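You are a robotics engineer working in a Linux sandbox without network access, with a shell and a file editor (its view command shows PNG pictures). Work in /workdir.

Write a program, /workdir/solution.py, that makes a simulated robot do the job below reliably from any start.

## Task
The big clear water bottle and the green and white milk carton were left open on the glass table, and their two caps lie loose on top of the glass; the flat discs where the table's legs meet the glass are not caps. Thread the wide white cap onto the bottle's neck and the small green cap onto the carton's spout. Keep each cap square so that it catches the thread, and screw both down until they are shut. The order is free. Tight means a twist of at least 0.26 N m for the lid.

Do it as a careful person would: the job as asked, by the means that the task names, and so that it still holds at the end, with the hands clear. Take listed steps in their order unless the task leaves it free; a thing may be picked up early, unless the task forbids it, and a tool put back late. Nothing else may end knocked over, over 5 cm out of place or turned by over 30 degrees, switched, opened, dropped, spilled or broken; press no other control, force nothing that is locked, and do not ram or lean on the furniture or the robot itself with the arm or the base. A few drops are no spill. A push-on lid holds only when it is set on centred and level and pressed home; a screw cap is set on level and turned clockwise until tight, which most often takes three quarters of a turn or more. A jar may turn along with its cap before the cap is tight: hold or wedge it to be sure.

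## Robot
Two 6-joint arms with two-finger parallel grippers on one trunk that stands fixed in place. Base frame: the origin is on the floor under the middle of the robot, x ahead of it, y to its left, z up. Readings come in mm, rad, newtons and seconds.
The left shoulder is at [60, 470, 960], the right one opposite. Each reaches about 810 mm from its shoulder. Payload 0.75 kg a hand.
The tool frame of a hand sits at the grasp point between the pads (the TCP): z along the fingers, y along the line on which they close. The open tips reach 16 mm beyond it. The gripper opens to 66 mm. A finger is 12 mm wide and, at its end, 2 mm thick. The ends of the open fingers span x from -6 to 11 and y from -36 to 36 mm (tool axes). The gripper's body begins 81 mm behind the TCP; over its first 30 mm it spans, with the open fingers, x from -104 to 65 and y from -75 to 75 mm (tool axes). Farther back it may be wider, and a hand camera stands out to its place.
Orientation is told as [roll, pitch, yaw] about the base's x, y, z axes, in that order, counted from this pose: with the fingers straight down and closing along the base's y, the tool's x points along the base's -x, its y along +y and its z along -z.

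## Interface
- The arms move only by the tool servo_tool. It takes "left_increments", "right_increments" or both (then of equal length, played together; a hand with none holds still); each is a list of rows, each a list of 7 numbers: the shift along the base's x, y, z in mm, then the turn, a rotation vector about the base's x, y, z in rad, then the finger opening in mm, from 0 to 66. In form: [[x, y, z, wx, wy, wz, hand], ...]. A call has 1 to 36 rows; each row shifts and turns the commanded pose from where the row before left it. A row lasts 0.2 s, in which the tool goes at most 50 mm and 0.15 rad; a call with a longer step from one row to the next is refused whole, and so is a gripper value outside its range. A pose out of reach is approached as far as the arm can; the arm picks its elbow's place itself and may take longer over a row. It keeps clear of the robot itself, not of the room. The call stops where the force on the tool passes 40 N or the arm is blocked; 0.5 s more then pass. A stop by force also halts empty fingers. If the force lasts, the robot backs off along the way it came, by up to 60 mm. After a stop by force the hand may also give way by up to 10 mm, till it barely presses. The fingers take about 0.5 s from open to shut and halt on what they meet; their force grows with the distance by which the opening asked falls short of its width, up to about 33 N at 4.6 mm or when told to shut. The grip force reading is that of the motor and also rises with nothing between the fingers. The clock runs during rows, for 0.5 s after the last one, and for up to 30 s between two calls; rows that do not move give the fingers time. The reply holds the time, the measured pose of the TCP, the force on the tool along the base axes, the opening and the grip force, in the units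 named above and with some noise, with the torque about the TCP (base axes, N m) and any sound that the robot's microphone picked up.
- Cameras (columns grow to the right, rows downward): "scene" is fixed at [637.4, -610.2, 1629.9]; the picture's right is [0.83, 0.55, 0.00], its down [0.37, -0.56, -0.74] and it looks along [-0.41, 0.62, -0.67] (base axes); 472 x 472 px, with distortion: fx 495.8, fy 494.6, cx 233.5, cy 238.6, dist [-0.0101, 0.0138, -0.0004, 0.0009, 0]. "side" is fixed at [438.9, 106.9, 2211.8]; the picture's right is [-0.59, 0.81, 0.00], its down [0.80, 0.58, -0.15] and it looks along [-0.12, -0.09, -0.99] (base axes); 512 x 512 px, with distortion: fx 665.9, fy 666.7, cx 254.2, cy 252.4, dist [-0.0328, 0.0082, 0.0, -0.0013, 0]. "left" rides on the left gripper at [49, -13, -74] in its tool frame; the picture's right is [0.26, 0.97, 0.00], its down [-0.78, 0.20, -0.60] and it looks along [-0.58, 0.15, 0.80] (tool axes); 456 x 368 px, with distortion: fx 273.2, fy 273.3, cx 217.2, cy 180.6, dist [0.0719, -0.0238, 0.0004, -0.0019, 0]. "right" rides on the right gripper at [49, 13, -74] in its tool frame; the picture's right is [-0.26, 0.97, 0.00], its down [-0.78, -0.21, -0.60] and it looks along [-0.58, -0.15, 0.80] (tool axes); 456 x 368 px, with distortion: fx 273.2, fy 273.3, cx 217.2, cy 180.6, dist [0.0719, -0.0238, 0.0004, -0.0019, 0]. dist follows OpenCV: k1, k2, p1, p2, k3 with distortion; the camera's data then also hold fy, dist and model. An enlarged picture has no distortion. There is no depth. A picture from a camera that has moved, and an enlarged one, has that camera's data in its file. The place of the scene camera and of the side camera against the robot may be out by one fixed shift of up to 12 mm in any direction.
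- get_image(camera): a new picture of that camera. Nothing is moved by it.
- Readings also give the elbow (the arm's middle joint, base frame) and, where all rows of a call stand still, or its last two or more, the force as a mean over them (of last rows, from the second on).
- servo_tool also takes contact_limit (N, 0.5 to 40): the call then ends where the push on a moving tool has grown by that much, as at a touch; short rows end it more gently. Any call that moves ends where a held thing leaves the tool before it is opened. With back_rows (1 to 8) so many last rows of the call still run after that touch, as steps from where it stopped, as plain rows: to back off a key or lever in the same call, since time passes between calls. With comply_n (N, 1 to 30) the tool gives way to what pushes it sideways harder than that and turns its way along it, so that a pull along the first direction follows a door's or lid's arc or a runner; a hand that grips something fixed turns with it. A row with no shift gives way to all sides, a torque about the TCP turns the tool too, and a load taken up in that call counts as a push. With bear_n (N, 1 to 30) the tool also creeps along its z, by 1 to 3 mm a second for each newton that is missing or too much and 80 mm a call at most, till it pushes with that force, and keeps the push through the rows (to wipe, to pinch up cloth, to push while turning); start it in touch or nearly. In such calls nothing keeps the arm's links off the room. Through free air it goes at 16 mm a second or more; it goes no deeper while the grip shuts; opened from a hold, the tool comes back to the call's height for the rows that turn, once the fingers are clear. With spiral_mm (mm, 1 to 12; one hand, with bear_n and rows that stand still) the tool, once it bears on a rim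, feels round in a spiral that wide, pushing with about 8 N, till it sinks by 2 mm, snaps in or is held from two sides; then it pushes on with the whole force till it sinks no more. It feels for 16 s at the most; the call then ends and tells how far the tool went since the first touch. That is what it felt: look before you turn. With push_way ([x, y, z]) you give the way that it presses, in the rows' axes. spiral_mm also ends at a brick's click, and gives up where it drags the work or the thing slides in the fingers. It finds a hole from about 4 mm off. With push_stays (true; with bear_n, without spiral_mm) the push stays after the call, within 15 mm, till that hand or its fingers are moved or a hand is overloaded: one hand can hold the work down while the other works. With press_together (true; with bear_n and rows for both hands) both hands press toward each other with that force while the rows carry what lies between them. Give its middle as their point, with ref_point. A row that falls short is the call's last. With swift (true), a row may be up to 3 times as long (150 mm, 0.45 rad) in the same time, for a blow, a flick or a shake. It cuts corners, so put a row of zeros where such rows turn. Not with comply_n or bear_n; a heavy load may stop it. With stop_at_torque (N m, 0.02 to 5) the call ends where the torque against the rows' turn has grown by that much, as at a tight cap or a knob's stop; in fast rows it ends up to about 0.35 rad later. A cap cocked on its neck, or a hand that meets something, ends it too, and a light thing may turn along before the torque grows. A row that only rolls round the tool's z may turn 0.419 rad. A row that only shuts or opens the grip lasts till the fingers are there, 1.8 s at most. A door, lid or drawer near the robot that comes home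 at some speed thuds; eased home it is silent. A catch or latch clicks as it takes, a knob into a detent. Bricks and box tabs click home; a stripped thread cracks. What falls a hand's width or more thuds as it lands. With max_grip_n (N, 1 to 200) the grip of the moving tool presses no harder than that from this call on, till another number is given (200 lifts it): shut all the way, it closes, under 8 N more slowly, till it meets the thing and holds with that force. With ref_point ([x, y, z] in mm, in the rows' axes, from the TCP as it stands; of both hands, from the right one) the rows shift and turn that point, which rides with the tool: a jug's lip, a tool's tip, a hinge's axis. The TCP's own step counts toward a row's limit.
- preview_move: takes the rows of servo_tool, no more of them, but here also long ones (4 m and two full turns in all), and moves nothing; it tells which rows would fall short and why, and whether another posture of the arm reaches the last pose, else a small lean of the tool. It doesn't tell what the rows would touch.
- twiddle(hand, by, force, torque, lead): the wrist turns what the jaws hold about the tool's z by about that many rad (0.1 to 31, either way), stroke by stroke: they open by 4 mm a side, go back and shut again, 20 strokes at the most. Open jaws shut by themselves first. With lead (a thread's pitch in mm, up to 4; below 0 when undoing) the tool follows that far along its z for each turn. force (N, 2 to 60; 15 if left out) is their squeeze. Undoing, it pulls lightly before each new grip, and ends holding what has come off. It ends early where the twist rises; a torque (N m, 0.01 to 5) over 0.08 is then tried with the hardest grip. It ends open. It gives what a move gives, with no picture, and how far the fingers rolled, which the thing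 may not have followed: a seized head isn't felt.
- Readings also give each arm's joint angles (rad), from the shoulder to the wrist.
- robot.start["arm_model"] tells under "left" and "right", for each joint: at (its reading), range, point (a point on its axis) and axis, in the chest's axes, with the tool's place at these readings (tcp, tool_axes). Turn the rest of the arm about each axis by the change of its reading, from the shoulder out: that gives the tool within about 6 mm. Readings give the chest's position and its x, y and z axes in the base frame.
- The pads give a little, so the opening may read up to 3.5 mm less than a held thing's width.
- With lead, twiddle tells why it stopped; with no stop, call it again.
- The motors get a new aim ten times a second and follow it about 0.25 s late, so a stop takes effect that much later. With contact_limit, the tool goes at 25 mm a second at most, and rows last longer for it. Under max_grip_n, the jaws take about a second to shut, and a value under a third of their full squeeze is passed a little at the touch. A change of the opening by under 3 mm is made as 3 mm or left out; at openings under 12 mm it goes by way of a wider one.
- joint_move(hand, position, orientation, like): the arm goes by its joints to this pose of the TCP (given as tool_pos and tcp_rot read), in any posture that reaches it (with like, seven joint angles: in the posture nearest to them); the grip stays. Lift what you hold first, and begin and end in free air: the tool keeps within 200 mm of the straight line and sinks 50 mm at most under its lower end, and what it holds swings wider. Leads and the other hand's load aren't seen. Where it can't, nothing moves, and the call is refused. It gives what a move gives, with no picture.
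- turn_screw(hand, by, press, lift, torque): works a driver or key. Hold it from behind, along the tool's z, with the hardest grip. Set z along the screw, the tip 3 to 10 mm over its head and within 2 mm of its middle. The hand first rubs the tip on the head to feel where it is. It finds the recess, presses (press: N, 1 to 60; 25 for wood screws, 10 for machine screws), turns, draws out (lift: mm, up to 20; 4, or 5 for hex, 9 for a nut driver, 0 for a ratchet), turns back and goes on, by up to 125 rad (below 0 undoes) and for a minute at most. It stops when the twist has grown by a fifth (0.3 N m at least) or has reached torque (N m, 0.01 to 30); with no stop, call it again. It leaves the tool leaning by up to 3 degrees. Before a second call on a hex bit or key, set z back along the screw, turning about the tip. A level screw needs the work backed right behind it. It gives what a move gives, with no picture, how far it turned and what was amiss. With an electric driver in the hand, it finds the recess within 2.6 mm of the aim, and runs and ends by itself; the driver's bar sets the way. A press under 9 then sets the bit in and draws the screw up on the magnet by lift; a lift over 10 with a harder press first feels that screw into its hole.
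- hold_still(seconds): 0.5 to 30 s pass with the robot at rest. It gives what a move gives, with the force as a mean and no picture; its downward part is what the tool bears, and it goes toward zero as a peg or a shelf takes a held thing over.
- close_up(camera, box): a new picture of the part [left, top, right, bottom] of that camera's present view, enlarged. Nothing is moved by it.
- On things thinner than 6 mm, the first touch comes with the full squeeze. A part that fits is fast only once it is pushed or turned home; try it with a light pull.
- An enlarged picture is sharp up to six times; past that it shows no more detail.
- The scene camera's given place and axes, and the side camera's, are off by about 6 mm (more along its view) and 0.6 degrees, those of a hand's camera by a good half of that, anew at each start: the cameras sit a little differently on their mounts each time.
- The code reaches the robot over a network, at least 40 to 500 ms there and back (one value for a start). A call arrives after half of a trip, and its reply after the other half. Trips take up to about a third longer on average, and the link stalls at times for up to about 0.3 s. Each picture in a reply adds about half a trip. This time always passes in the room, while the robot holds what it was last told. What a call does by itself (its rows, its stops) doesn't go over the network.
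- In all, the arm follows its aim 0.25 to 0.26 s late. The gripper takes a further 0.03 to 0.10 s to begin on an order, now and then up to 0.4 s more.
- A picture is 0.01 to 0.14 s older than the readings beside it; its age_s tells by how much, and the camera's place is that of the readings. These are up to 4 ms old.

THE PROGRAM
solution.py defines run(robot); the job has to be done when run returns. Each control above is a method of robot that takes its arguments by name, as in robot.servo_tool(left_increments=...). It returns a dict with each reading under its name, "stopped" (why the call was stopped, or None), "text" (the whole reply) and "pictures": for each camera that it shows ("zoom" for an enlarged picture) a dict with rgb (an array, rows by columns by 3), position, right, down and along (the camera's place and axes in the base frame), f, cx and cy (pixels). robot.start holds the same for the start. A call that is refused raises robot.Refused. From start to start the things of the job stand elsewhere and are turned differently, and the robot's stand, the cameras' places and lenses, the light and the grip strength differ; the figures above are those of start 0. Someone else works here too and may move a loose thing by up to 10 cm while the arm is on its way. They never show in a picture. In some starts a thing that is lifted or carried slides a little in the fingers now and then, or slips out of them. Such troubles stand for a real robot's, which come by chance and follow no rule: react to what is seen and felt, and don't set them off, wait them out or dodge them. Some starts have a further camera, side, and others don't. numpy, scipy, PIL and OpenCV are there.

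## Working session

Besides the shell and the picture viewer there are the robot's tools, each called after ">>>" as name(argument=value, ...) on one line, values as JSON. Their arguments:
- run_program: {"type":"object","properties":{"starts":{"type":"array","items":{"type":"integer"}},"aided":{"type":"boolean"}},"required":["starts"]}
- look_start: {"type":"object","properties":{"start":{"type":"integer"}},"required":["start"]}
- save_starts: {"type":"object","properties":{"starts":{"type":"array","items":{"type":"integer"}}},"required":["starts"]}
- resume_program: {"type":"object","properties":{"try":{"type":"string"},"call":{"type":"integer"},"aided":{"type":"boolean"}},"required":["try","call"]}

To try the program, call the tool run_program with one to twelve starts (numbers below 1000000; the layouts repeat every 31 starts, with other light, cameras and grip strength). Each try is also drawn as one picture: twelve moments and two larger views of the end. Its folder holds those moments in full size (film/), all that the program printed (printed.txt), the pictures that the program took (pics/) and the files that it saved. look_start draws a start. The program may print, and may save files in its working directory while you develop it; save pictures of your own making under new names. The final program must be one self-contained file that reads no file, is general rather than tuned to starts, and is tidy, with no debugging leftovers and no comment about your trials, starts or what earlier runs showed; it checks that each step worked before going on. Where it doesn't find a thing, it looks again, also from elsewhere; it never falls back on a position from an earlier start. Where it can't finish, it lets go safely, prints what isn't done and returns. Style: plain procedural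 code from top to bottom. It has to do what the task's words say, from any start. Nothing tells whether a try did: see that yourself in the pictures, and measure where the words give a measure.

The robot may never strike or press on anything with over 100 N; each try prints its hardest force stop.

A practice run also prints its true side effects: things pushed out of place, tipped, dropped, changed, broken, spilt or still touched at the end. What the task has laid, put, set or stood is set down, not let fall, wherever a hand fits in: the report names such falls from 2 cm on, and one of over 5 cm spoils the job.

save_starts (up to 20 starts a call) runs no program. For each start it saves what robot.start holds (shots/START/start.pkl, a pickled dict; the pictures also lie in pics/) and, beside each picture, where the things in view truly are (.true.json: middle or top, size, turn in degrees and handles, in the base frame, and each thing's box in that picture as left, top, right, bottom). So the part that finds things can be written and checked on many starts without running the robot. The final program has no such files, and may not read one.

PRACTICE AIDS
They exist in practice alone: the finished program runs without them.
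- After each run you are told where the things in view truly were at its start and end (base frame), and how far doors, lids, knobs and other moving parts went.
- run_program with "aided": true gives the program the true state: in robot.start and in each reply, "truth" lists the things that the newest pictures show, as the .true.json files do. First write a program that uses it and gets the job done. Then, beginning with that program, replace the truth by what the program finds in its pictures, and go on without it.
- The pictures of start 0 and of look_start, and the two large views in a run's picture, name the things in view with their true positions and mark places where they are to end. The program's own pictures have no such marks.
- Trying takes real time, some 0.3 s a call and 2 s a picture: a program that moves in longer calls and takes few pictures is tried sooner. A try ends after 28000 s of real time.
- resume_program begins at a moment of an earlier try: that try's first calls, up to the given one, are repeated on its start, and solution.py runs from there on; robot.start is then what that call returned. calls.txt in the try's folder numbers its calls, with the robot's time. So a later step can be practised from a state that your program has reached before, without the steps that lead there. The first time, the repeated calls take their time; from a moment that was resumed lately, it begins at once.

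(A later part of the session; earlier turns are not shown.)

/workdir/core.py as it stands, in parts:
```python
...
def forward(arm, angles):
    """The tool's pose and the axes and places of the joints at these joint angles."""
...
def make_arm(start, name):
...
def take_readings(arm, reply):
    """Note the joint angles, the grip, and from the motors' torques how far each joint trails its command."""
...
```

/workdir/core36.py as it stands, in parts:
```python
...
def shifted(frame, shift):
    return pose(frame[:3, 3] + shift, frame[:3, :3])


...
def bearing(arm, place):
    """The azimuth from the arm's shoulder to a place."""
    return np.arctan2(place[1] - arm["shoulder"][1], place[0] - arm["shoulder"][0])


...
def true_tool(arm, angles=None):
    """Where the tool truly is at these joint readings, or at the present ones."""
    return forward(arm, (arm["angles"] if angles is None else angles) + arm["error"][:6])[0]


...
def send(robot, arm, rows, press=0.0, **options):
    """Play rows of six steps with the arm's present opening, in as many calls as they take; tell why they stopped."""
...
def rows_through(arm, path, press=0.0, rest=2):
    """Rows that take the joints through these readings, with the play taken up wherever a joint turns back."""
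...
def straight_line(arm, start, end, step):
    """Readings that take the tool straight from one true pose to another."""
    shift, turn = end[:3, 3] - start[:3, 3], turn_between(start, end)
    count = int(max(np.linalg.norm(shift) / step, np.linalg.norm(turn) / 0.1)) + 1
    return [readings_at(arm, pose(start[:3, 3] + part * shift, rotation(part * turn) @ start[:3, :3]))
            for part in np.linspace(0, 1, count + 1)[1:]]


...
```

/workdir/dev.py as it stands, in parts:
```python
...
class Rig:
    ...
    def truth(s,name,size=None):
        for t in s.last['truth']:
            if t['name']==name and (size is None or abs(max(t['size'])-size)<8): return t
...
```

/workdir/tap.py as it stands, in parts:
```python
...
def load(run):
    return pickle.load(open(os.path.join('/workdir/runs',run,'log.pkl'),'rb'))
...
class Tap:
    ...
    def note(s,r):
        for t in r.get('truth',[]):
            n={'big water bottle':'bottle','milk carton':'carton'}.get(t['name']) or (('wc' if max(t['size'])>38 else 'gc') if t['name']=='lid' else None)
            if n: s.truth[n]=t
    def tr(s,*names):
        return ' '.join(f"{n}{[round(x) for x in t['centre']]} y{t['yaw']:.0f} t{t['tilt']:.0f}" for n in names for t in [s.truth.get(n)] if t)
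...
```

```bash
cd /workdir; cat dev_solution.py tap.py hooks.py ed.py build.sh rep.py seq.py calls.py stops.py grab.py; ls runs | tail -20
```

```text
import sys; sys.path.insert(0,'/workdir')
from tap import *
import core as C
from hooks import hook
from sheet import sheet
def run(robot):
    R=Tap(robot); shots=[]; hook(R,False,shots)
    try: C.run(R)
    finally: R.save(); sheet([s[1] for s in shots],8,'fits.png')
"""Development only: records the calls of a try, replays them on a resume or offline, prints true states."""
import pickle, os, cv2, numpy as np, copy
np.set_printoptions(precision=2,suppress=True,linewidth=200)
def load(run):
    return pickle.load(open(os.path.join('/workdir/runs',run,'log.pkl'),'rb'))
def full(reply):
    r=dict(reply); r['pictures']={k:(p if 'rgb' in p else dict(p,rgb=cv2.imdecode(p['png'],1))) for k,p in reply.get('pictures',{}).items()}
    return r
class End(BaseException): pass
class Refused(Exception): pass
class Tap:
    def __init__(s,robot=None,replay=None,calls=None):
        s.r=robot; s.old=load(replay) if replay else None
        s.n=0; s.upto=(calls if calls is not None else len(s.old)-1) if replay else 0
        s.start=s.old[0][2] if replay else robot.start
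        s.log=[('start',{},s.start)]; s.last=s.start; s.state=s.start
        s.Refused=robot.Refused if robot else Refused; s.truth={}; s.note(s.start)
    def note(s,r):
        for t in r.get('truth',[]):
            n={'big water bottle':'bottle','milk carton':'carton'}.get(t['name']) or (('wc' if max(t['size'])>38 else 'gc') if t['name']=='lid' else None)
            if n: s.truth[n]=t
    def tr(s,*names):
        return ' '.join(f"{n}{[round(x) for x in t['centre']]} y{t['yaw']:.0f} t{t['tilt']:.0f}" for n in names for t in [s.truth.get(n)] if t)
    def __getattr__(s,name):
        def call(**kw):
            s.n+=1
            if s.n<=s.upto:
                m,k,r=s.old[s.n]
                if m!=name: raise End(f'replay differs at {s.n}: {m} was called, now {name}')
                s.log.append((m,k,r)); r=full(r)
            elif s.r is None: raise End('end of log')
            else:
                r=getattr(s.r,name)(**kw); lean=dict(r)
                lean['pictures']={k:{**{a:b for a,b in p.items() if a!='rgb'},'png':cv2.imencode('.png',p['rgb'])[1]} for k,p in r.get('pictures',{}).items()}
                s.log.append((name,kw,lean))
            s.last=r; s.note(r)
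            if 'left_tool_pos' in r: s.state=r
            return r
        return call
    def save(s):
        if s.r is not None: pickle.dump(s.log,open('log.pkl','wb'))
"""Development only: prints what the steps of core do."""
import core, numpy as np, cv2, time
from core import *
def hook(R,verbose=True,shots=None):
    def wrap(name,after=None,before=None):
        f=getattr(core,name); f=getattr(f,'plain',f)
        def g(*a,**k):
            if before: before(*a,**k)
            n=R.n; t=time.process_time(); r=f(*a,**k)
            if after: after(r,R.n-n,time.process_time()-t,*a,**k)
            return r
        g.plain=f; setattr(core,name,g)
    def say(*a): print(f'[{R.n}|{R.state["time_s"]:.0f}]',*a)
    def names(job): return ('gc','carton') if job['cap'] is GREEN_CAP else ('wc','bottle')
    zero={}
    def rel(job):
        c,v=names(job)
        if c not in R.truth or v not in R.truth: return ''
        a=R.truth[v]['yaw']-R.truth[c]['yaw']; zero.setdefault(c,a)
        return f"rel {(a-zero[c]+20)%360-20:.0f} turned {job.get('turned',0)/DEG:.0f} "+R.tr(c,v)
    def settle(r,n,t,robot,arm,goal,*a,**k):
        T=true_tool(arm)
        if verbose or not r: say('settle',r,n,T[:3,3]-goal[:3,3],turn_between(goal,T)/DEG)
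    wrap('settle',settle)
    last={}
    def fit(r,n,t,view,shape,*a,**k):
        last['fit']=r
        if shots is not None:
            im=view['rgb'].copy(); im[view['free']<0.5]//=2
            for circles,_,_ in shape['outlines']:
                for p in project(view,outline(view,r['centre'],r['axis'],circles,40)[0]): cv2.circle(im,tuple((p*16).astype(int)),20,(255,0,0),-1,cv2.LINE_AA,4)
            cv2.putText(im,f"{R.n} m{r['match']:.2f} s{r['seen']:.2f}",(3,26),0,0.9,(255,255,0),2); shots.append((R.n,cv2.resize(im,None,fx=.5,fy=.5,interpolation=cv2.INTER_AREA)))
    wrap('fit_shape',fit)
    def measure(r,n,t,robot,arm,shape,guess,span,*a,**k):
        f=last.pop('fit',None)
        say('measure',round(shape.get('height',0)),'ok' if r else 'NO',*([f['centre'].round(1),(f['centre']-guess).round(1),'m%.2f s%.2f'%(f['match'],f['seen'])] if f else []))
    wrap('measure',measure)
    def held(r,n,t,robot,arm):
        f=last.pop('fit'); h=arm['held']; say('held',h['centre'].round(1),h['axis'],'scale %.3f'%h.get('scale',0),'fit',(f['centre']-held_top(arm)).round(1),(f['axis'][:2]/DEG).round(1),'m%.2f'%f['match'],arm['width'])
    wrap('see_held',held)
    cur={}
    def send(r,n,t,robot,arm,rows,press=0,**k):
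        snd=[l for l in R.last['text'].split('\n') if 'sound' in l]
        if r or snd: say('STOP' if r else '',(r or '')[:90],snd)
        if press>=10 and arm['held']: say('  press',press,held_top(arm).round(1),arm['force'],'tw %.2f'%twist_of(arm),rel(cur['job']))
    wrap('send',send)
    def down(r,n,t,robot,arm,goal,step=25):
        if step==3 and arm['held']: say('  move',(held_top(arm)-seated_top(cur['job'],cur['job']['place'])).round(1),R.tr(*names(cur['job'])))
    wrap('move',down)
    wrap('study_neck',lambda r,n,t,robot,arm,*a:say('neck',r['place'],'err',(arm['error'][:9]/DEG).round(1),arm['error'][9:].round(1)))
    wrap('plan_pick',lambda r,n,t,arm,*a:say('plan',arm['name'],round(r[0],1),round(r[1]/DEG),round(r[2]/DEG)))
    wrap('find_things',lambda r,n,t,robot,arm,jobs,*a:say('found',[(j['place'].round(),[p[:2].round().tolist() for p in j['cap_places']]) for j in jobs],R.tr('gc','carton','wc','bottle')))
    wrap('close_vessel',None,lambda robot,arms,job,other:cur.update(job=job))
    def seated(r,n,t,robot,arm,job,*a): zero.pop(names(job)[0],None); say('SEATED',rel(job))
    wrap('seat_cap',seated)
    for nm in ('regrip','carry_vessel','wring','fetch_cap','hangs_on','turn_back','lift_vessel','set_down','let_go','turn_cap'):
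        wrap(nm,lambda r,n,t,robot,arm,job,*a,nm=nm:say(nm.upper(),'' if r is None else r,job['place'].round(1),'tw %.2f'%job['twist'],rel(job)))
    wrap('plan_carry',lambda r,n,t,*a:say('plan_carry',np.round(np.array(r)/DEG)))
    return say,wrap
def sub(p,a,b):
    p='/workdir/src/'+[f for f in __import__('os').listdir('/workdir/src') if f.startswith(str(p))][0]
    s=open(p).read(); assert s.count(a)>=1,(p,a); open(p,'w').write(s.replace(a,b))
def func(p,name,new):
    import re
    p='/workdir/src/'+[f for f in __import__('os').listdir('/workdir/src') if f.startswith(str(p))][0]
    s=open(p).read(); m=re.search(r'^def '+name+r'\(.*?(?=^\n\n(def |# -)|\Z)',s,re.S|re.M); assert m,(p,name)
    open(p,'w').write(s[:m.start()]+(new.strip('\n')+'\n' if new.strip() else '')+s[m.end()+(0 if new.strip() else 2):])
#!/bin/bash
cd /workdir; cat src/[0-9]_*.py > core.py
"""usage: rep.py RUNPREFIX -> short report of each try"""
import sys,glob,re
for d in sorted(glob.glob('/workdir/runs/'+sys.argv[1]+'*')):
    L=open(d+'/printed.txt').read().split('\n'); print('==',d.split('/')[-1]); feel=0
    for l in L:
        if '  move' in l: feel+=1
        m=re.search(r' t(\d+)$',l)
        if 'SEATED' in l: print('  SEATED after',(feel+1)//2); feel=0
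        elif any(k in l for k in ('STOP',' NO','Attempt','Done','Not done','WRING','Error','HANGS_ON False','sound')) or (m and int(m.group(1))>3 and 'found' not in l): print(' ',l[:int(sys.argv[2]) if len(sys.argv)>2 else 150])
from tap import *
import sys
from core import *
log=load(sys.argv[1]); a,b=int(sys.argv[2]),int(sys.argv[3]); names=sys.argv[4:]
R=Tap(None,sys.argv[1]); arms={h:make_arm(log[0][2],h) for h in('left','right')}
for n,(m,k,r) in enumerate(log):
    R.note(r)
    if m!='servo_tool': continue
    h='left' if 'left_increments' in k else 'right'; rows=np.array(k[h+'_increments']); q0=arms[h]['angles']; take_readings(arms[h],r)
    if a<=n<=b: print(n,h[0],len(rows),np.array(r[h+'_tool_pos']),np.array(r[h+'_tcp_rot'])/DEG,'dq',((arms[h]['angles']-q0)*1000).round(0),R.tr(*names))
from tap import *
import sys
from core import *
log=load(sys.argv[1]); a,b=int(sys.argv[2]),int(sys.argv[3]); arms={h:make_arm(log[0][2],h) for h in('left','right')}
for n,(m,k,r) in enumerate(log):
    if m!='servo_tool': 
        if a<=n<=b: print(n,m)
        continue
    h='left' if 'left_increments' in k else 'right'; rows=np.array(k[h+'_increments']); q0=arms[h]['angles']; take_readings(arms[h],r)
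    if a<=n<=b: print(n,h[0],len(rows),rows[:,:3].sum(0),np.array(r[h+'_tool_pos']),'dq',((arms[h]['angles']-q0)*1000).round(1),'F',np.array(r[h+'_force']),'M',np.array(r[h+'_moment']),r[h+'_width'],(r['stopped'] or '')[:60],{x:y for x,y in k.items() if 'incr' not in x} or '')
from tap import *
import sys
from core import *
for run in sys.argv[1:]:
  log=load(run); arms={h:make_arm(log[0][2],h) for h in('left','right')}
  for n,(m,k,r) in enumerate(log):
    if m!='servo_tool': continue
    h='left' if 'left_increments' in k else 'right'; rows=np.array(k[h+'_increments']); q0=arms[h]['angles']; take_readings(arms[h],r)
    if r['stopped']: print(run,n,h[0],len(rows),'q0',q0[1:3],'dq',((arms[h]['angles']-q0)*1000).round()[:5],'row0',rows[0,:3].round(1),rows[1,:3].round(1),r['stopped'][11:17],np.array(r[h+'_force']))
"""usage: grab.py RUN CORE -> pickles all fit inputs of that run (replayed with that core file)"""
import sys, importlib
from tap import *
C=importlib.import_module(sys.argv[2]); R=Tap(None,sys.argv[1]); out={}
f0=C.search_near
def f(view,shape,guess,span,*a,**k):
    name=[n for n in ('WHITE_CAP','GREEN_CAP','COLLAR','SPOUT','CAPPED_SPOUT','CAPPED_BOTTLE') if getattr(C,n,None) is shape][0]
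    out[R.n]=dict(view=view,shape=name,guess=guess,span=span,a=a,truth=dict(R.truth)); return f0(view,shape,guess,span,*a,**k)
C.search_near=f
try: C.run(R)
except BaseException as e: print(repr(e))
pickle.dump(out,open(f'v/fits_{sys.argv[1]}.pkl','wb')); print({n:o['shape'] for n,o in out.items()})
019_start3
020_start3
021_start3
022_start3
023_start3
024_start3
025_start3
026_start0
027_start0
028_start0
029_start0
030_start3
031_start0
032_start0
033_start0
034_start0
035_start0
036_start1
036_start2
036_start3
```

```bash
cd /workdir; python stops.py 036_start1 036_start2 036_start3 2>&1 | cut -c1-200; python - <<'E'
from tap import *
for run in ('036_start1',):
    log=load(run)
    for n,(m,k,r) in enumerate(log):
        if r.get('stopped'): print(n,r['text'][:700]); break
E
```

```text
036_start1 238 r 10 q0 [0.69 0.71] dq [ -1. -28. 111.  -2. -34.] row0 [ -6.9 -12.1   7.8] [-6.1 -6.6 -1.2] row 4  [-14.7 -19.  -13.5]
036_start1 239 r 10 q0 [0.66 0.82] dq [  0. -25.  43.   5. -26.] row0 [-3.  -0.5 44.7] [-4.2 -9.5 -5.6] row 4  [-14.8 -19.5 -10.3]
036_start1 240 r 10 q0 [0.64 0.87] dq [ -1. -12.  19.   1.  -2.] row0 [-2.3 -3.  25.7] [-2.3 -3.  25.7] row 5  [-14.2 -17.  -11.8]
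036_start1 268 r 8 q0 [0.77 0.54] dq [  5. -25. 118.  -2. -48.] row0 [-10.1  -8.4   8.4] [-6.9 -5.5 -1.3] row 3  [-18.5 -20.2 -14.3]
036_start1 269 r 8 q0 [0.75 0.66] dq [  2. -21.  36.  -1. -14.] row0 [-3.6 -5.3 47. ] [-9.2 -4.3 -5.4] row 4  [-17.6 -19.7 -12.4]
036_start1 270 r 7 q0 [0.73 0.7 ] dq [  1. -17.  29.   3. -10.] row0 [-8.7 -8.1 44.8] [-8.3 -4.2 -1.3] row 3  [-15.7 -19.7 -12.7]
036_start1 322 r 4 q0 [0.84 0.51] dq [ 1. -4.  9. -2. -8.] row0 [-0.4  0.6 -8.1] [-0.4  0.6 -8.1] row 4  [-6.8 -6.6 -0.8]
036_start2 244 l 11 q0 [0.68 0.69] dq [-24.  -9.  98.   7. -43.] row0 [-13.1   2.8   6.4] [-9.  -0.2 -1.5] row 4  [-19.1  19.8 -15.5]
036_start2 245 l 11 q0 [0.67 0.79] dq [-13. -11.  18.  10.   5.] row0 [-5.5  2.7 23.8] [-5.5  2.7 23.8] row 4  [-17.4  20.4 -13.7]
036_start2 246 l 11 q0 [0.66 0.81] dq [ 6. -6. 12. -8. -6.] row0 [-0.8  3.6 25.8] [-0.8  3.6 25.8] row 5  [-18.3  19.2 -13.7]
036_start2 273 l 9 q0 [0.61 0.82] dq [-44. -16.  89.  12. -25.] row0 [-12.6   2.6   3.7] [-8.9 -0.4 -1. ] row 4  [-16.3  18.7 -12.8]
036_start2 274 l 8 q0 [0.6  0.91] dq [ -0. -19.  34.  -1. -20.] row0 [ 1.   7.9 45.9] [-11.4  -0.3  -5.7] row 4  [-16.5  17.9 -11.7]
036_start2 275 l 7 q0 [0.58 0.94] dq [-13. -11.  17.   5.  -4.] row0 [-8.3  3.7 47.1] [-9.5  0.4 -5.4] row 4  [-15.8  17.5 -11.2]
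036_start2 298 l 6 q0 [0.68 0.7 ] dq [-20. -21.  90.   4. -30.] row0 [-11.4   5.1   6.1] [-7.6  2.4 -0.4] row 4  [-16.7  20.  -13.6]
036_start2 299 l 5 q0 [0.66 0.79] dq [ -2. -12.  20.  -4.  -5.] row0 [-7.   7.6 37.6] [-9.1  1.4 -0.4] row 3  [-16.2  20.  -14. ]
036_start2 300 l 5 q0 [0.65 0.81] dq [ -2. -16.  25.  -5.  -9.] row0 [-1.9  5.3 41.2] [-10.6   2.2  -4.7] row 4  [-16.4  19.9 -12.2]
036_start3 206 r 19 q0 [0.66 0.86] dq [-34. -34.  98.  17. -39.] row0 [ -0.9 -14.2  10.2] [ 1.8 -9.4 -0.3] row 4  [-14.7 -20.8 -11.3]
036_start3 207 r 18 q0 [0.63 0.95] dq [-24. -43.  68.  29. -23.] row0 [-5.6 -3.8 43.6] [  3.4 -12.1  -5.2] row 5  [-14.5 -20.7 -10.7]
036_start3 208 r 16 q0 [0.59 1.02] dq [-17. -23.  33.   4.  -3.] row0 [  1.7 -11.3  44.9] [ 0.6 -9.9 -5.2] row 4  [-13.8 -19.5 -11.2]
036_start3 234 r 11 q0 [0.66 0.78] dq [  2. -22. 101.  -2. -30.] row0 [-10.8  -8.1   3.7] [-6.3 -6.1 -1.2] row 4  [-18.7 -20.2 -12.9]
036_start3 235 r 12 q0 [0.64 0.88] dq [ -1. -15.  28.   4. -17.] row0 [-1.2 -1.3 25.2] [-1.2 -1.3 25.2] row 5  [-18.3 -20.3 -11.7]
036_start3 236 r 11 q0 [0.62 0.91] dq [  2. -14.  23.  -3.  -9.] row0 [-4.1 -2.7 26.3] [-4.1 -2.7 26.3] row 4  [-17.5 -18.5 -11.2]
036_start3 262 r 7 q0 [0.72 0.73] dq [ -3.  14. -63.  -1.  65.] row0 [ 2.4  2.6 -0.3] [-0.1 -0.1  4. ] row 7  [3.  3.3 0. ]
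036_start3 263 r 4 q0 [0.73 0.67] dq [  4.  14. -27.  -1.  15.] row0 [-2.8  1.3 27.8] [  2.7   3.1 -18.8] row 4  [ 4.7  5.4 -0.2]
036_start3 267 r 9 q0 [0.75 0.62] dq [  1. -11.  71.  -1. -30.] row0 [-8.  -6.  -7.2] [-5.9 -6.6 -0.5] row 3  [-20.2 -23.  -14.5]
036_start3 268 r 9 q0 [0.74 0.69] dq [ -0. -16.  27.   0.  -9.] row0 [-8.9 -6.8 42.4] [-6.6 -5.9 -0.5] row 3  [-19.3 -22.8 -15.3]
036_start3 269 r 9 q0 [0.72 0.72] dq [ -0. -22.  36.   3.  -9.] row0 [-5.6 -3.8 44.6] [-7.1 -6.5 -4.7] row 4  [-20.2 -22.5 -14.3]
036_start3 295 r 7 q0 [0.66 0.73] dq [  2. -19. 114.   1. -45.] row0 [-12.2  -8.4   7. ] [-7.4 -5.5 -2.3] row 3  [-18.1 -20.4 -11.8]
036_start3 296 r 8 q0 [0.64 0.85] dq [ 8. -7. 11. -9.  4.] row0 [-2.6 -1.4 27.2] [-2.6 -1.4 27.2] row 5  [-18.1 -20.8 -17.9]
036_start3 297 r 7 q0 [0.63 0.86] dq [-1. -8. 12.  8. -2.] row0 [-0.1 -2.4 42.8] [-10.2  -4.2  -6.6] row 4  [-18.  -20.2 -12.4]
238 time_s: 348.6
left_tool_pos: [296.0, 474.6, 1166.7]
left_tcp_rot: [0.024, -0.047, -0.075]
left_force: [0.0, 0.7, 1.2]
left_moment: [0.02, -0.02, -0.02]
left_width: 45.0
left_grasp_force: 0.1
left_joint angles: [-0.002, -0.375, 0.0, 1.588, -0.021, 1.881, -0.084]
left_elbow: [6.0, 470.0, 1261.1]
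right_tool_pos: [422.6, -62.5, 1035.7]
right_tcp_rot: [-0.051, -0.297, 0.835]
right_force: [-14.7, -19.0, -13.5]
right_moment: [0.29, -0.03, 0.03]
right_width: 43.8
right_grasp_force: 28.6
right_joint angles: [0.866, 0.468, 0.0, 1.019, -0.061, 1.361, 0.042]
right_elbow: [182.0, -326.9, 1200.9]
right joints allow a turn about the tool's z of: [2.967, -2.967]
chest position: [0.0, 0.1, 960.1]
chest axes:
```

```bash
cd /workdir; python rep.py 036 170
```

```text
== 036_start1
  [25|54] measure 761 NO
  SEATED after 4
  [145|210] WRING  [459.9 155.7 989.6] tw 0.34 rel 271 turned 284 gc[466, 160, 981] y131 t0 carton[466, 160, 866] y84 t0
  [194|291] measure 778 NO
  SEATED after 1
  [238|349] STOP stopped in row 4 (right hand): the force on the tool passed its limit at 40 N (the reading []
  [239|350] STOP stopped in row 4 (right hand): the force on the tool passed its limit at 40 N (the reading []
  [240|351] STOP stopped in row 5 (right hand): the force on the tool passed its limit at 40 N (the reading []
  Attempt 1 at the white cap on the bottle failed: the right arm was stopped: stopped in row 5 (right hand): the force on the tool passed its limit at 40 N (the readings ar
  [268|409] STOP stopped in row 3 (right hand): the force on the tool passed its limit at 40 N (the reading []
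  [269|410] STOP stopped in row 4 (right hand): the force on the tool passed its limit at 40 N (the reading []
  [270|411] STOP stopped in row 3 (right hand): the force on the tool passed its limit at 40 N (the reading []
  Attempt 2 at the white cap on the bottle failed: the right arm was stopped: stopped in row 3 (right hand): the force on the tool passed its limit at 40 N (the readings ar
  [322|503] STOP stopped in row 4 (right hand): the force on the tool passed its limit at 40 N (the reading []
  [328|511] WRING  [ 401.2  -74.8 1041.5] tw 0.56 rel 265 turned 274 wc[402, -79, 1028] y-44 t0 bottle[402, -79, 894] y-98 t0
  Done: the green cap on the carton is shut, with a twist of 0.34 N m.
  Done: the white cap on the bottle is shut, with a twist of 0.56 N m.
== 036_start2
  SEATED after 1
  [94|157] WRING  [393.  200.6 989.5] tw 0.34 rel 270 turned 302 gc[388, 199, 981] y-148 t0 carton[388, 199, 866] y-13 t0
  [119|199] measure 778 NO
  SEATED after 10
  [244|353] STOP stopped in row 4 (left hand): the force on the tool passed its limit at 40 N (the readings []
  [245|354] STOP stopped in row 4 (left hand): the force on the tool passed its limit at 40 N (the readings []
  [246|356] STOP stopped in row 5 (left hand): the force on the tool passed its limit at 40 N (the readings []
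  Attempt 1 at the white cap on the bottle failed: the left arm was stopped: stopped in row 5 (left hand): the force on the tool passed its limit at 40 N (the readings are 
  [273|404] STOP stopped in row 4 (left hand): the force on the tool passed its limit at 40 N (the readings []
  [274|405] STOP stopped in row 4 (left hand): the force on the tool passed its limit at 40 N (the readings []
  [275|407] STOP stopped in row 4 (left hand): the force on the tool passed its limit at 40 N (the readings []
  Attempt 2 at the white cap on the bottle failed: the left arm was stopped: stopped in row 4 (left hand): the force on the tool passed its limit at 40 N (the readings are 
  [298|453] STOP stopped in row 4 (left hand): the force on the tool passed its limit at 40 N (the readings []
  [299|454] STOP stopped in row 3 (left hand): the force on the tool passed its limit at 40 N (the readings []
  [300|455] STOP stopped in row 4 (left hand): the force on the tool passed its limit at 40 N (the readings []
  Attempt 3 at the white cap on the bottle failed: the left arm was stopped: stopped in row 4 (left hand): the force on the tool passed its limit at 40 N (the readings are 
  [343|535] WRING  [ 354.2   62.2 1041.7] tw 0.72 rel 270 turned 286 wc[350, 62, 1027] y32 t0 bottle[350, 62, 894] y-105 t0
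  Done: the green cap on the carton is shut, with a twist of 0.34 N m.
  Done: the white cap on the bottle is shut, with a twist of 0.72 N m.
== 036_start3
  SEATED after 1
  [57|105] TURN_CAP  [471.7 130.9 986.4] tw 0.00 rel 223 turned 226 gc[473, 140, 990] y-93 t3 carton[465, 138, 868] y-38 t4
  [62|112] measure 987 NO [476.7 133.2 985.3] [ 5.   2.3 -1. ] m0.21 s1.00
  [64|114] measure 987 NO [475.9 134.4 987.9] [4.2 3.5 1.6] m0.24 s1.00
  Attempt 1 at the green cap on the carton failed: the cap is not seen on the neck
  [78|149] measure 987 NO [268.1 -42.4 986.2] [-21.9   9.6  -0.8] m0.13 s0.79
  [80|150] measure 987 NO [266.3 -43.5 987.9] [-23.7   8.5   0.9] m0.07 s1.00
  Attempt 2 at the green cap on the carton failed: the cap is not seen on the neck
  [94|186] measure 987 NO [266.6 -44.3 987.1] [-23.4   7.7   0.1] m0.14 s0.82
  [96|187] measure 987 NO [264.5 -44.9 989. ] [-25.5   7.1   2. ] m0.07 s0.91
  Attempt 3 at the green cap on the carton failed: the cap is not seen on the neck
  [110|222] measure 987 NO [280.1 -48.2 984.4] [-9.9  1.8 -2.6] m0.15 s1.00
  [112|224] measure 987 NO [277.1 -51.7 987.5] [-12.9  -1.7   0.5] m0.13 s1.00
  Attempt 4 at the green cap on the carton failed: the cap is not seen on the neck
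  [149|306] measure 778 NO
  SEATED after 4
  [206|385] STOP stopped in row 4 (right hand): the force on the tool passed its limit at 40 N (the reading []
  [207|386] STOP stopped in row 5 (right hand): the force on the tool passed its limit at 40 N (the reading []
  [208|388] STOP stopped in row 4 (right hand): the force on the tool passed its limit at 40 N (the reading []
  Attempt 1 at the white cap on the bottle failed: the right arm was stopped: stopped in row 4 (right hand): the force on the tool passed its limit at 40 N (the readings ar
  [234|445] STOP stopped in row 4 (right hand): the force on the tool passed its limit at 40 N (the reading []
  [235|446] STOP stopped in row 5 (right hand): the force on the tool passed its limit at 40 N (the reading []
  [236|447] STOP stopped in row 4 (right hand): the force on the tool passed its limit at 40 N (the reading []
  Attempt 2 at the white cap on the bottle failed: the right arm was stopped: stopped in row 4 (right hand): the force on the tool passed its limit at 40 N (the readings ar
  [262|505] STOP stopped in row 7 (right hand): the force on the tool passed its limit at 40 N (the reading []
  [263|506] STOP stopped in row 4 (right hand): the force on the tool passed its limit at 40 N (the reading []
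  [267|510] STOP stopped in row 3 (right hand): the force on the tool passed its limit at 40 N (the reading []
  [268|512] STOP stopped in row 3 (right hand): the force on the tool passed its limit at 40 N (the reading []
  [269|513] STOP stopped in row 4 (right hand): the force on the tool passed its limit at 40 N (the reading []
  Attempt 3 at the white cap on the bottle failed: the right arm was stopped: stopped in row 4 (right hand): the force on the tool passed its limit at 40 N (the readings ar
  [295|570] STOP stopped in row 3 (right hand): the force on the tool passed its limit at 40 N (the reading []
  [296|571] STOP stopped in row 5 (right hand): the force on the tool passed its limit at 40 N (the reading []
  [297|572] STOP stopped in row 4 (right hand): the force on the tool passed its limit at 40 N (the reading []
  Attempt 4 at the white cap on the bottle failed: the right arm was stopped: stopped in row 4 (right hand): the force on the tool passed its limit at 40 N (the readings ar
  Not done: the green cap on the carton is not tight.
  Not done: the white cap on the bottle is not tight.
```

```bash
cd /workdir; python - <<'E'
from tap import *
log=load('036_start1')
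for n in (238,322): print(n,log[n][2]['stopped'])
log=load('036_start3')
for n in (262,263): print(n,log[n][2]['stopped'])
E
python calls.py 036_start1 228 241 | cut -c1-210; python calls.py 036_start1 316 324 | cut -c1-210
```

```text
238 stopped in row 4 (right hand): the force on the tool passed its limit at 40 N (the readings are from after the stop); the commanded pose is now the measured one
322 stopped in row 4 (right hand): the force on the tool passed its limit at 40 N (the readings are from after the stop); the commanded pose is now the measured one
262 stopped in row 7 (right hand): the force on the tool passed its limit at 40 N (the readings are from after the stop); the commanded pose is now the measured one
263 stopped in row 4 (right hand): the force on the tool passed its limit at 40 N (the readings are from after the stop); the commanded pose is now the measured one
228 r 7 [-19.95  -6.16  56.67] [ 416.   -51.4 1072.7] dq [ 23.8 -21.7 -83.   -4.9 107.3  -7.5] F [ 2.3  2.5 -7.3] M [ 0.27 -0.25  0.12] 65.4  
229 r 11 [  7.41 -10.13  -7.28] [ 421.5  -60.  1069.5] dq [-127.7  -60.4   79.8  310.   -83.6 -818.7] F [17.1 21.8  9.5] M [-0.34  0.19 -0.09] 65.4  
230 close_up
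231 r 5 [  9.85   8.01 -44.17] [ 427.4  -56.  1049.4] dq [ -6.6  17.3  39.3   8.  -57.1  -2.5] F [0.2 2.1 6.6] M [-0.4   0.24 -0.06] 65.4  
232 r 2 [ 1.21  0.99 -4.42] [ 429.5  -55.7 1044.1] dq [ -2.6   6.3   7.    0.1 -11.3   0. ] F [1.  3.4 7.2] M [-0.39  0.24 -0.06] 65.4  
233 r 5 [-0.64  5.75 -6.11] [ 430.7  -51.6 1037. ] dq [  0.7   7.8  12.3   6.8 -27.5  -3.4] F [ 1.7 -0.2  5.5] M [-0.36  0.21 -0.02] 65.4  
234 r 2 [ 0.75 -0.73 -2.38] [ 430.4  -51.6 1035.2] dq [ 1.  -0.8  7.2 -1.8 -5.3 -0.3] F [2.8 1.3 6.9] M [-0.26  0.35  0.02] 65.4  
235 r 3 [0. 0. 0.] [ 431.2  -52.  1034.6] dq [-0.4  1.   0.4 -3.3 -1.2  4.3] F [ -9.5 -11.6   0.7] M [ 0.33 -0.15  0.03] 43.8  
236 r 7 [-0.29 -0.83 43.25] [ 430.2  -52.  1057.9] dq [  4.1   4.9 -84.7  -6.9  73.3   4. ] F [-17.  -21.2 -20.7] M [ 0.22 -0.28 -0.08] 43.8  
237 close_up
238 r 10 [-47.94 -60.2   -0.2 ] [ 422.6  -62.5 1035.7] dq [ -1.3 -28.3 110.9  -1.9 -33.6  -0.3] F [-14.7 -19.  -13.5] M [ 0.29 -0.03  0.03] 43.8 stopped in row 4 (right hand): the force on the tool passed  
239 r 10 [-42.04 -51.36  32.37] [ 418.9  -65.  1035.2] dq [  0.2 -25.   43.4   5.2 -25.5   1.4] F [-14.8 -19.5 -10.3] M [ 0.26 -0.09  0.07] 43.8 stopped in row 4 (right hand): the force on the tool passed  
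240 r 10 [-38.6  -49.56  40.07] [ 416.8  -68.3 1035.1] dq [ -1.4 -12.4  19.3   1.2  -2.   -3.4] F [-14.2 -17.  -11.8] M [ 0.28 -0.04  0.03] 43.8 stopped in row 5 (right hand): the force on the tool passed  
241 r 4 [ -0.2    0.45 -16.78] [ 417.1  -67.6 1035.1] dq [ 0.3  2.5 -4.   0.2  0.8  8.8] F [ -8.3 -10.2   7.5] M [-0.24  0.73  0.07] 43.8  
316 r 2 [ 1.83 -1.59 -3.5 ] [ 401.8  -82.6 1031.4] dq [  0.1  -9.6  28.9  -0.5 -19.5   6. ] F [21.1 25.   9.4] M [-0.32  0.23  0.02] 65.6  
317 r 2 [ 1.92 -0.61  0.03] [ 402.1  -82.8 1031.7] dq [-0.7  0.7 -2.3 -0.   1.5 -0.8] F [ 2.   4.3 -3.6] M [-0.04 -0.02 -0.05] 65.6  
318 r 2 [0.95 0.67 0.04] [ 403.2  -82.5 1034.4] dq [ -1.3   0.3  -9.8   0.3   1.8 -10.6] F [-4.1 -2.8 -7.2] M [ 0.2  -0.19 -0.05] 65.6  
319 r 2 [-2.65  1.45 -5.4 ] [ 403.4  -82.3 1032.6] dq [-0.6 -1.1  8.1  1.5 -7.2  0.2] F [ 5.   5.8 -0.4] M [ 0.15 -0.25  0.02] 65.6  
320 r 3 [0. 0. 0.] [ 403.3  -82.4 1032.7] dq [ 0.5  1.3 -2.6 -1.3  2.9  0.1] F [-1.7 -1.5 -2. ] M [ 0.24 -0.38  0.  ] 44.2  
321 r 5 [  1.65   2.34 -30.21] [ 403.7  -82.6 1032.7] dq [-1.2 -3.1  5.4  1.1 -5.3  1.3] F [-5.6 -8.  11.2] M [0.23 0.11 0.02] 44.2  
322 r 4 [ -0.71   1.3  -16.16] [ 403.7  -82.4 1032.5] dq [ 1.  -4.4  8.5 -1.9 -8.   2.9] F [-6.8 -6.6 -0.8] M [ 0.29 -0.07 -0.02] 44.2 stopped in row 4 (right hand): the force on the tool passed  
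323 r 4 [ -0.22   2.3  -20.64] [ 403.7  -82.6 1032.5] dq [-0.9  0.7 -1.2  1.6  1.8  0.5] F [ 1.9 -1.4 15.6] M [-0.01  0.4   0.04] 44.2  
324 r 4 [ -0.04   0.78 -17.03] [ 403.8  -82.6 1032.7] dq [-0.6 -1.3  1.6  1.3 -1.9 -0.2] F [-11.7 -14.2  16.5] M [ 0.18 -0.04  0.04] 44.2  
```

```bash
cd /workdir; cat > solution.py <<'E'
import sys; sys.path.insert(0,'/workdir')
from tap import *
import core36 as C
from core36 import *
class Quit(BaseException): pass
def run(robot):
    R=Tap(robot,'036_start1',237); f=C.hangs_on
    def g(rb,arm,job):
        f(rb,arm,job)
        def show(t,s): print(t,(s or '')[:18],true_tool(arm)[:3,3].round(1),arm['angles'][1:3],'F',arm['force'],round(np.linalg.norm(arm['force'])),R.tr('bottle'))
        show('start',None)
        T=true_tool(arm); b=bearing(arm,T[:3,3]); inw=-np.array([np.cos(b),np.sin(b),0])
        for k in range(1,13):
            s=send(R,arm,rows_through(arm,straight_line(arm,true_tool(arm),shifted(T,inw*2*k),3),0,1)); show(f'in {2*k}',s)
            if s: break
        if not s:
            s=send(R,arm,rows_through(arm,straight_line(arm,true_tool(arm),shifted(T,inw*70),10),0,1)); show('in 70',s)
        raise Quit
    C.hangs_on=g
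    try: C.run(R)
    except Quit: pass
E
```

```text
(no output)
```

>>> resume_program(try="036_start1", call=237, aided=true)

```text
start 1: the program crashed; ended at 347 s after 0 calls; force stops 0; side effects: water jug/cap is still touched; picture: runs/037_start1/film.png
truly, at the start (base frame, mm): big water bottle middle [430.0, -50.0, 894.0], turned -90.0 degrees; milk carton middle [480.0, 134.0, 866.0], turned 97.0 degrees; lid middle [310.0, -180.0, 764.0], turned -90.0 degrees; lid middle [290.0, 50.0, 755.0], turned -90.0 degrees
truly, at the end (base frame, mm): big water bottle middle [430.0, -51.0, 917.0], turned -91.0 degrees; milk carton middle [477.0, 137.0, 866.0], turned 97.0 degrees; lid middle [429.0, -51.0, 1053.0], turned 149.0 degrees; lid middle [477.0, 137.0, 981.0], turned 144.0 degrees
start  [ 472.4  129.9 1017.2] [0.73 0.76] F [ 7.9 -7.7 -4.5] 12 bottle[430, -50, 894] y-90 t0
in 2  [ 459.1  155.9 1016.3] [0.61 0.96] F [ 22.3 -17.3   1. ] 28 bottle[430, -50, 894] y-90 t0
in 4  [ 459.5  156.3 1000.2] [0.62 1.  ] F [ 2.4 -1.7  5.4] 6 bottle[430, -50, 894] y-90 t0
in 6  [ 460.7  155.2 1000.3] [0.62 1.  ] F [ 6.8 -4.7 11.6] 14 bottle[430, -50, 894] y-90 t0
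in 8  [ 460.5  154.6 1000.3] [0.63 0.99] F [-18.2  14.   -8. ] 24 bottle[430, -50, 894] y-90 t0
in 10  [ 461.5  154.3 1000.4] [0.63 0.99] F [ 0.7 -1.2  3.3] 4 bottle[430, -50, 894] y-90 t0
in 12  [ 458.9  156.5 1026.3] [0.61 0.93] F [-2.1  0.5 -9.2] 9 bottle[430, -50, 894] y-90 t0
in 14  [ 463.5  153.8 1020.4] [0.79 0.64] F [-21.7  18.2  -9.7] 30 bottle[430, -50, 894] y-90 t0
Traceback (most recent call last):
  File "solution.py", line 20, in run
    try: C.run(R)
         ~~~~~^^^
  File "/workdir/core36.py", line 1178, in run
    close_vessel(robot, arms, job, other)
    ~~~~~~~~~~~~^^^^^^^^^^^^^^^^^^^^^^^^^
  File "/workdir/core36.py", line 1147, in close_vessel
    bring_within_reach(robot, arm, job, other)
    ~~~~~~~~~~~~~~~~~~^^^^^^^^^^^^^^^^^^^^^^^^
  File "/workdir/core36.py", line 1087, in bring_within_reach
    if not shift.any() or carry_vessel(robot, arm, job, other, job["place"] + shift):
                          ~~~~~~~~~~~~^^^^^^^^^^^^^^^^^^^^^^^^^^^^^^^^^^^^^^^^^^^^^^
  File "/workdir/core36.py", line 1051, in carry_vessel
    caught = hangs_on(robot, arm, job)
  File "solution.py", line 14, in g
    s=send(R,arm,rows_through(arm,straight_line(arm,true_tool(arm),shifted(T,inw*2*k),3),0,1)); show(f'in {2*k}',s)
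  File "/workdir/core36.py", line 515, in send
    reply = robot.servo_tool(**{arm["name"] + "_increments": rows[first:first + 36]}, **options)
  File "/workdir/tap.py", line 29, in call
    if m!=name: raise End(f'replay differs at {s.n}: {m} was called, now {name}')
                ^^^^^^^^^^^^^^^^^^^^^^^^^^^^^^^^^^^^^^^^^^^^^^^^^^^^^^^^^^^^^^^^^
tap.End: replay differs at 111: close_up was called, now servo_tool
```

```bash
cd /workdir; sed -i 's/        f(rb,arm,job)/        r=f(rb,arm,job)\n        if R.n<237: return r/' solution.py
```

```text
(no output)
```

>>> resume_program(try="036_start1", call=237, aided=true)

```text
start 1: the program ran to its end; ended at 366 s after 4 calls; force stops 1, the hardest at 40 N; side effects: water jug/cap is still touched; picture: runs/038_start1/film.png
truly, at the start (base frame, mm): big water bottle middle [430.0, -50.0, 894.0], turned -90.0 degrees; milk carton middle [480.0, 134.0, 866.0], turned 97.0 degrees; lid middle [310.0, -180.0, 764.0], turned -90.0 degrees; lid middle [290.0, 50.0, 755.0], turned -90.0 degrees
truly, at the end (base frame, mm): big water bottle middle [424.0, -58.0, 896.0], turned -90.0 degrees; milk carton middle [477.0, 137.0, 866.0], turned 97.0 degrees; lid middle [426.0, -54.0, 1031.0], turned 149.0 degrees; lid middle [477.0, 137.0, 981.0], turned 144.0 degrees
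start  [ 427.5  -46.  1060.4] [0.69 0.71] F [-17.  -21.2 -20.7] 34 bottle[430, -51, 917] y-91 t1
in 2  [ 426.3  -46.6 1054.5] [0.7  0.72] F [14.6 16.7 -2.7] 22 bottle[429, -53, 911] y-90 t1
in 4  [ 425.9  -48.6 1043.1] [0.69 0.76] F [21.6 26.1 -1.3] 34 bottle[427, -56, 900] y-90 t1
in 6  [ 425.7  -49.  1043.5] [0.69 0.76] F [ 11.7  12.4 -12.8] 21 bottle[427, -57, 900] y-90 t1
in 8 stopped in row 7 ( [ 424.3  -50.  1039. ] [0.69 0.78] F [ 0.  -1.6  0.4] 2 bottle[424, -58, 896] y-90 t2
```

```bash
cd /workdir; cat > tq.py <<'E'
from tap import *
import sys
from core import *
def tq(arm):
    T,axes,places=forward(arm,arm['angles'])
    t=np.cross(axes[:3],places[4]-places[:3])@arm['force']/1000
    lever=-np.cross(axes[:3],T[:3,3]-places[:3])[:,2]/1000
    return t,lever
if __name__=='__main__':
  for run in sys.argv[1:]:
    log=load(run); arms={h:make_arm(log[0][2],h) for h in('left','right')}; R=Tap(None,run)
    for n,(m,k,r) in enumerate(log):
        R.note(r)
        if m!='servo_tool': continue
        h='left' if 'left_increments' in k else 'right'; q0=arms[h]['angles']; take_readings(arms[h],r); a=arms[h]
        if 'bottle' in R.truth and R.truth['bottle']['centre'][2]>898 and not r['stopped']:
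            t,l=tq(a); print(run,n,h[0],'q',a['angles'][1:3],'dq',((a['angles']-q0)*1000).round()[1:3],'tau',t[1:],'lever',l[1:],'|F| %.0f'%np.linalg.norm(a['force']),R.tr('bottle'))
E
python tq.py 031_start0 032_start0 033_start0 034_start0 035_start0 036_start1 036_start2 036_start3 2>&1 | cut -c1-170 | tail -50
```

```text
033_start0 190 r q [0.6  0.98] dq [ -0. -26.] tau [6.65 5.77] lever [0.59 0.42] |F| 22 bottle[431, 0, 901] y-86 t0
033_start0 197 r q [0.23 1.5 ] dq [-1. -1.] tau [2.43 3.96] lever [0.48 0.41] |F| 14 bottle[366, -79, 899] y-87 t3
033_start0 198 r q [0.23 1.5 ] dq [ 2. -4.] tau [2.42 4.55] lever [0.48 0.41] |F| 17 bottle[367, -78, 900] y-86 t3
033_start0 199 r q [0.23 1.5 ] dq [-1.  2.] tau [3.46 0.99] lever [0.48 0.41] |F| 9 bottle[369, -77, 901] y-86 t4
034_start0 190 r q [0.6  0.98] dq [ -0. -26.] tau [6.65 5.77] lever [0.59 0.42] |F| 22 bottle[431, 0, 901] y-86 t0
034_start0 197 r q [0.23 1.5 ] dq [-1. -1.] tau [2.43 3.96] lever [0.48 0.41] |F| 14 bottle[366, -79, 899] y-87 t3
034_start0 198 r q [0.23 1.5 ] dq [ 2. -4.] tau [2.42 4.55] lever [0.48 0.41] |F| 17 bottle[367, -78, 900] y-86 t3
034_start0 199 r q [0.23 1.5 ] dq [-1.  2.] tau [3.46 0.99] lever [0.48 0.41] |F| 9 bottle[369, -77, 901] y-86 t4
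035_start0 233 r q [0.69 0.79] dq [ 11. -47.] tau [2.42 5.1 ] lever [0.59 0.4 ] |F| 34 bottle[426, -5, 901] y-94 t1
035_start0 244 r q [0.3  1.38] dq [-1. -9.] tau [4.91 5.93] lever [0.48 0.39] |F| 21 bottle[358, -84, 901] y-91 t1
035_start0 245 r q [0.3  1.36] dq [  2. -14.] tau [2.8  5.68] lever [0.48 0.39] |F| 23 bottle[359, -84, 904] y-91 t1
035_start0 303 r q [0.29 1.4 ] dq [ -1. -25.] tau [6.6  6.15] lever [0.48 0.39] |F| 21 bottle[355, -89, 899] y-99 t1
035_start0 305 r q [0.71 0.78] dq [ 416. -620.] tau [-2.04  2.49] lever [0.59 0.4 ] |F| 31 bottle[410, -21, 902] y-100 t12
035_start0 306 r q [0.72 0.76] dq [ 10. -17.] tau [0.65 4.16] lever [0.6 0.4] |F| 34 bottle[413, -19, 902] y-100 t12
035_start0 307 r q [0.7 0.8] dq [-20.  34.] tau [ 5.91 -0.53] lever [0.59 0.4 ] |F| 31 bottle[411, -19, 902] y-100 t11
035_start0 308 r q [0.7  0.79] dq [-1. -3.] tau [5.95 5.74] lever [0.59 0.4 ] |F| 26 bottle[414, -15, 902] y-100 t8
035_start0 309 r q [0.7  0.78] dq [ -0. -15.] tau [3.67 5.33] lever [0.59 0.4 ] |F| 31 bottle[416, -15, 907] y-101 t8
035_start0 310 r q [0.69 0.81] dq [-3. 28.] tau [ 0.76 -2.55] lever [0.59 0.4 ] |F| 25 bottle[415, -15, 900] y-100 t8
035_start0 311 r q [0.69 0.81] dq [-1.  5.] tau [-5.6  -5.11] lever [0.6 0.4] |F| 22 bottle[416, -15, 901] y-101 t9
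035_start0 312 r q [0.69 0.81] dq [ 0. -1.] tau [-1.11 -0.79] lever [0.6 0.4] |F| 3 bottle[416, -15, 901] y-101 t9
035_start0 342 r q [0.53 1.06] dq [  0. -39.] tau [6.54 5.67] lever [0.55 0.4 ] |F| 20 bottle[401, -32, 904] y-101 t1
035_start0 347 r q [0.7  0.78] dq [ -1. -16.] tau [6.59 5.71] lever [0.59 0.4 ] |F| 24 bottle[425, -2, 900] y-101 t1
035_start0 348 r q [0.7  0.76] dq [  2. -22.] tau [3.84 5.27] lever [0.59 0.4 ] |F| 31 bottle[426, -2, 907] y-101 t1
035_start0 349 r q [0.7  0.76] dq [-0.  1.] tau [2.19 4.12] lever [0.59 0.4 ] |F| 27 bottle[427, -2, 907] y-101 t1
035_start0 350 r q [0.71 0.76] dq [ 2. -4.] tau [2.67 2.37] lever [0.6 0.4] |F| 11 bottle[430, -1, 907] y-101 t1
036_start1 236 r q [0.69 0.71] dq [  5. -85.] tau [2.41 4.77] lever [0.56 0.36] |F| 34 bottle[430, -51, 917] y-91 t1
036_start1 266 r q [0.77 0.54] dq [  18. -112.] tau [2.38 4.23] lever [0.54 0.32] |F| 38 bottle[416, -69, 918] y-91 t0
036_start1 342 r q [0.54 0.97] dq [  2. -69.] tau [2.09 5.29] lever [0.52 0.36] |F| 30 bottle[402, -82, 913] y-98 t0
036_start1 344 r q [0.73 0.69] dq [ 190. -284.] tau [2.12 4.75] lever [0.56 0.36] |F| 36 bottle[428, -53, 905] y-98 t1
036_start2 242 l q [0.68 0.69] dq [   3. -100.] tau [2.45 5.25] lever [0.55 0.36] |F| 39 bottle[430, 49, 923] y-91 t1
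036_start2 271 l q [0.61 0.82] dq [  2. -82.] tau [3.08 5.57] lever [0.54 0.36] |F| 34 bottle[407, 52, 918] y-90 t0
036_start2 296 l q [0.68 0.7 ] dq [  9. -81.] tau [2.82 5.07] lever [0.52 0.32] |F| 36 bottle[373, 52, 914] y-91 t0
036_start2 344 l q [0.75 0.59] dq [  5. -78.] tau [3.65 4.81] lever [0.5  0.29] |F| 35 bottle[351, 56, 914] y-106 t1
036_start2 345 l q [0.75 0.58] dq [ 1. -8.] tau [6.19 1.18] lever [0.5  0.29] |F| 24 bottle[352, 55, 916] y-91 t2
036_start2 359 l q [0.47 1.06] dq [  0. -69.] tau [2.3  5.74] lever [0.5  0.36] |F| 31 bottle[351, 55, 914] y-90 t0
036_start2 361 l q [0.71 0.72] dq [ 235. -332.] tau [2.53 5.46] lever [0.56 0.36] |F| 40 bottle[427, 51, 902] y-91 t1
036_start3 204 r q [0.66 0.86] dq [  2. -63.] tau [1.89 5.41] lever [0.6  0.41] |F| 36 bottle[426, 5, 911] y-103 t1
036_start3 232 r q [0.66 0.78] dq [  5. -90.] tau [3.18 5.49] lever [0.57 0.38] |F| 34 bottle[434, -42, 919] y-103 t0
036_start3 264 r q [0.75 0.64] dq [-0.  0.] tau [8.81 4.01] lever [0.55 0.34] |F| 16 bottle[420, -59, 905] y-104 t1
036_start3 265 r q [0.75 0.62] dq [  1. -24.] tau [7.14 5.42] lever [0.55 0.34] |F| 24 bottle[419, -57, 912] y-104 t0
036_start3 293 r q [0.66 0.73] dq [  4. -99.] tau [1.93 5.28] lever [0.53 0.34] |F| 40 bottle[410, -68, 922] y-104 t1
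```

```bash
cd /workdir; ls runs/035_start0 runs/020_start3; grep -il "side effects" -r runs/*/*.txt | head; cat layouts.py | head -30; python layouts.py 2>/dev/null | head -40 | cut -c1-160
```

```text
runs/020_start3:
calls.txt
film
film.png
fits.png
log.pkl
pics
printed.txt
solution.py

runs/035_start0:
calls.txt
film
film.png
fits.png
log.pkl
pics
printed.txt
solution.py
import pickle,json,glob,numpy as np
def layout(i):
    T={}
    for f in glob.glob(f'/workdir/shots/{i}/pics/*.true.json'):
        for t in json.load(open(f))['things']:
            n={'big water bottle':'bottle','milk carton':'carton'}.get(t['name']) or (('wc' if max(t['size'])>38 else 'gc') if t['name']=='lid' else None)
            if n: T[n]=np.array([*t['centre'][:2],t['yaw']],float)
    if 'wc' not in T: T['wc']=np.array([T['bottle'][0]-120,T['bottle'][1]-130,0])
    if 'gc' not in T: T['gc']=np.array([T['bottle'][0]-140,T['bottle'][1]+100,0])
    return T
```

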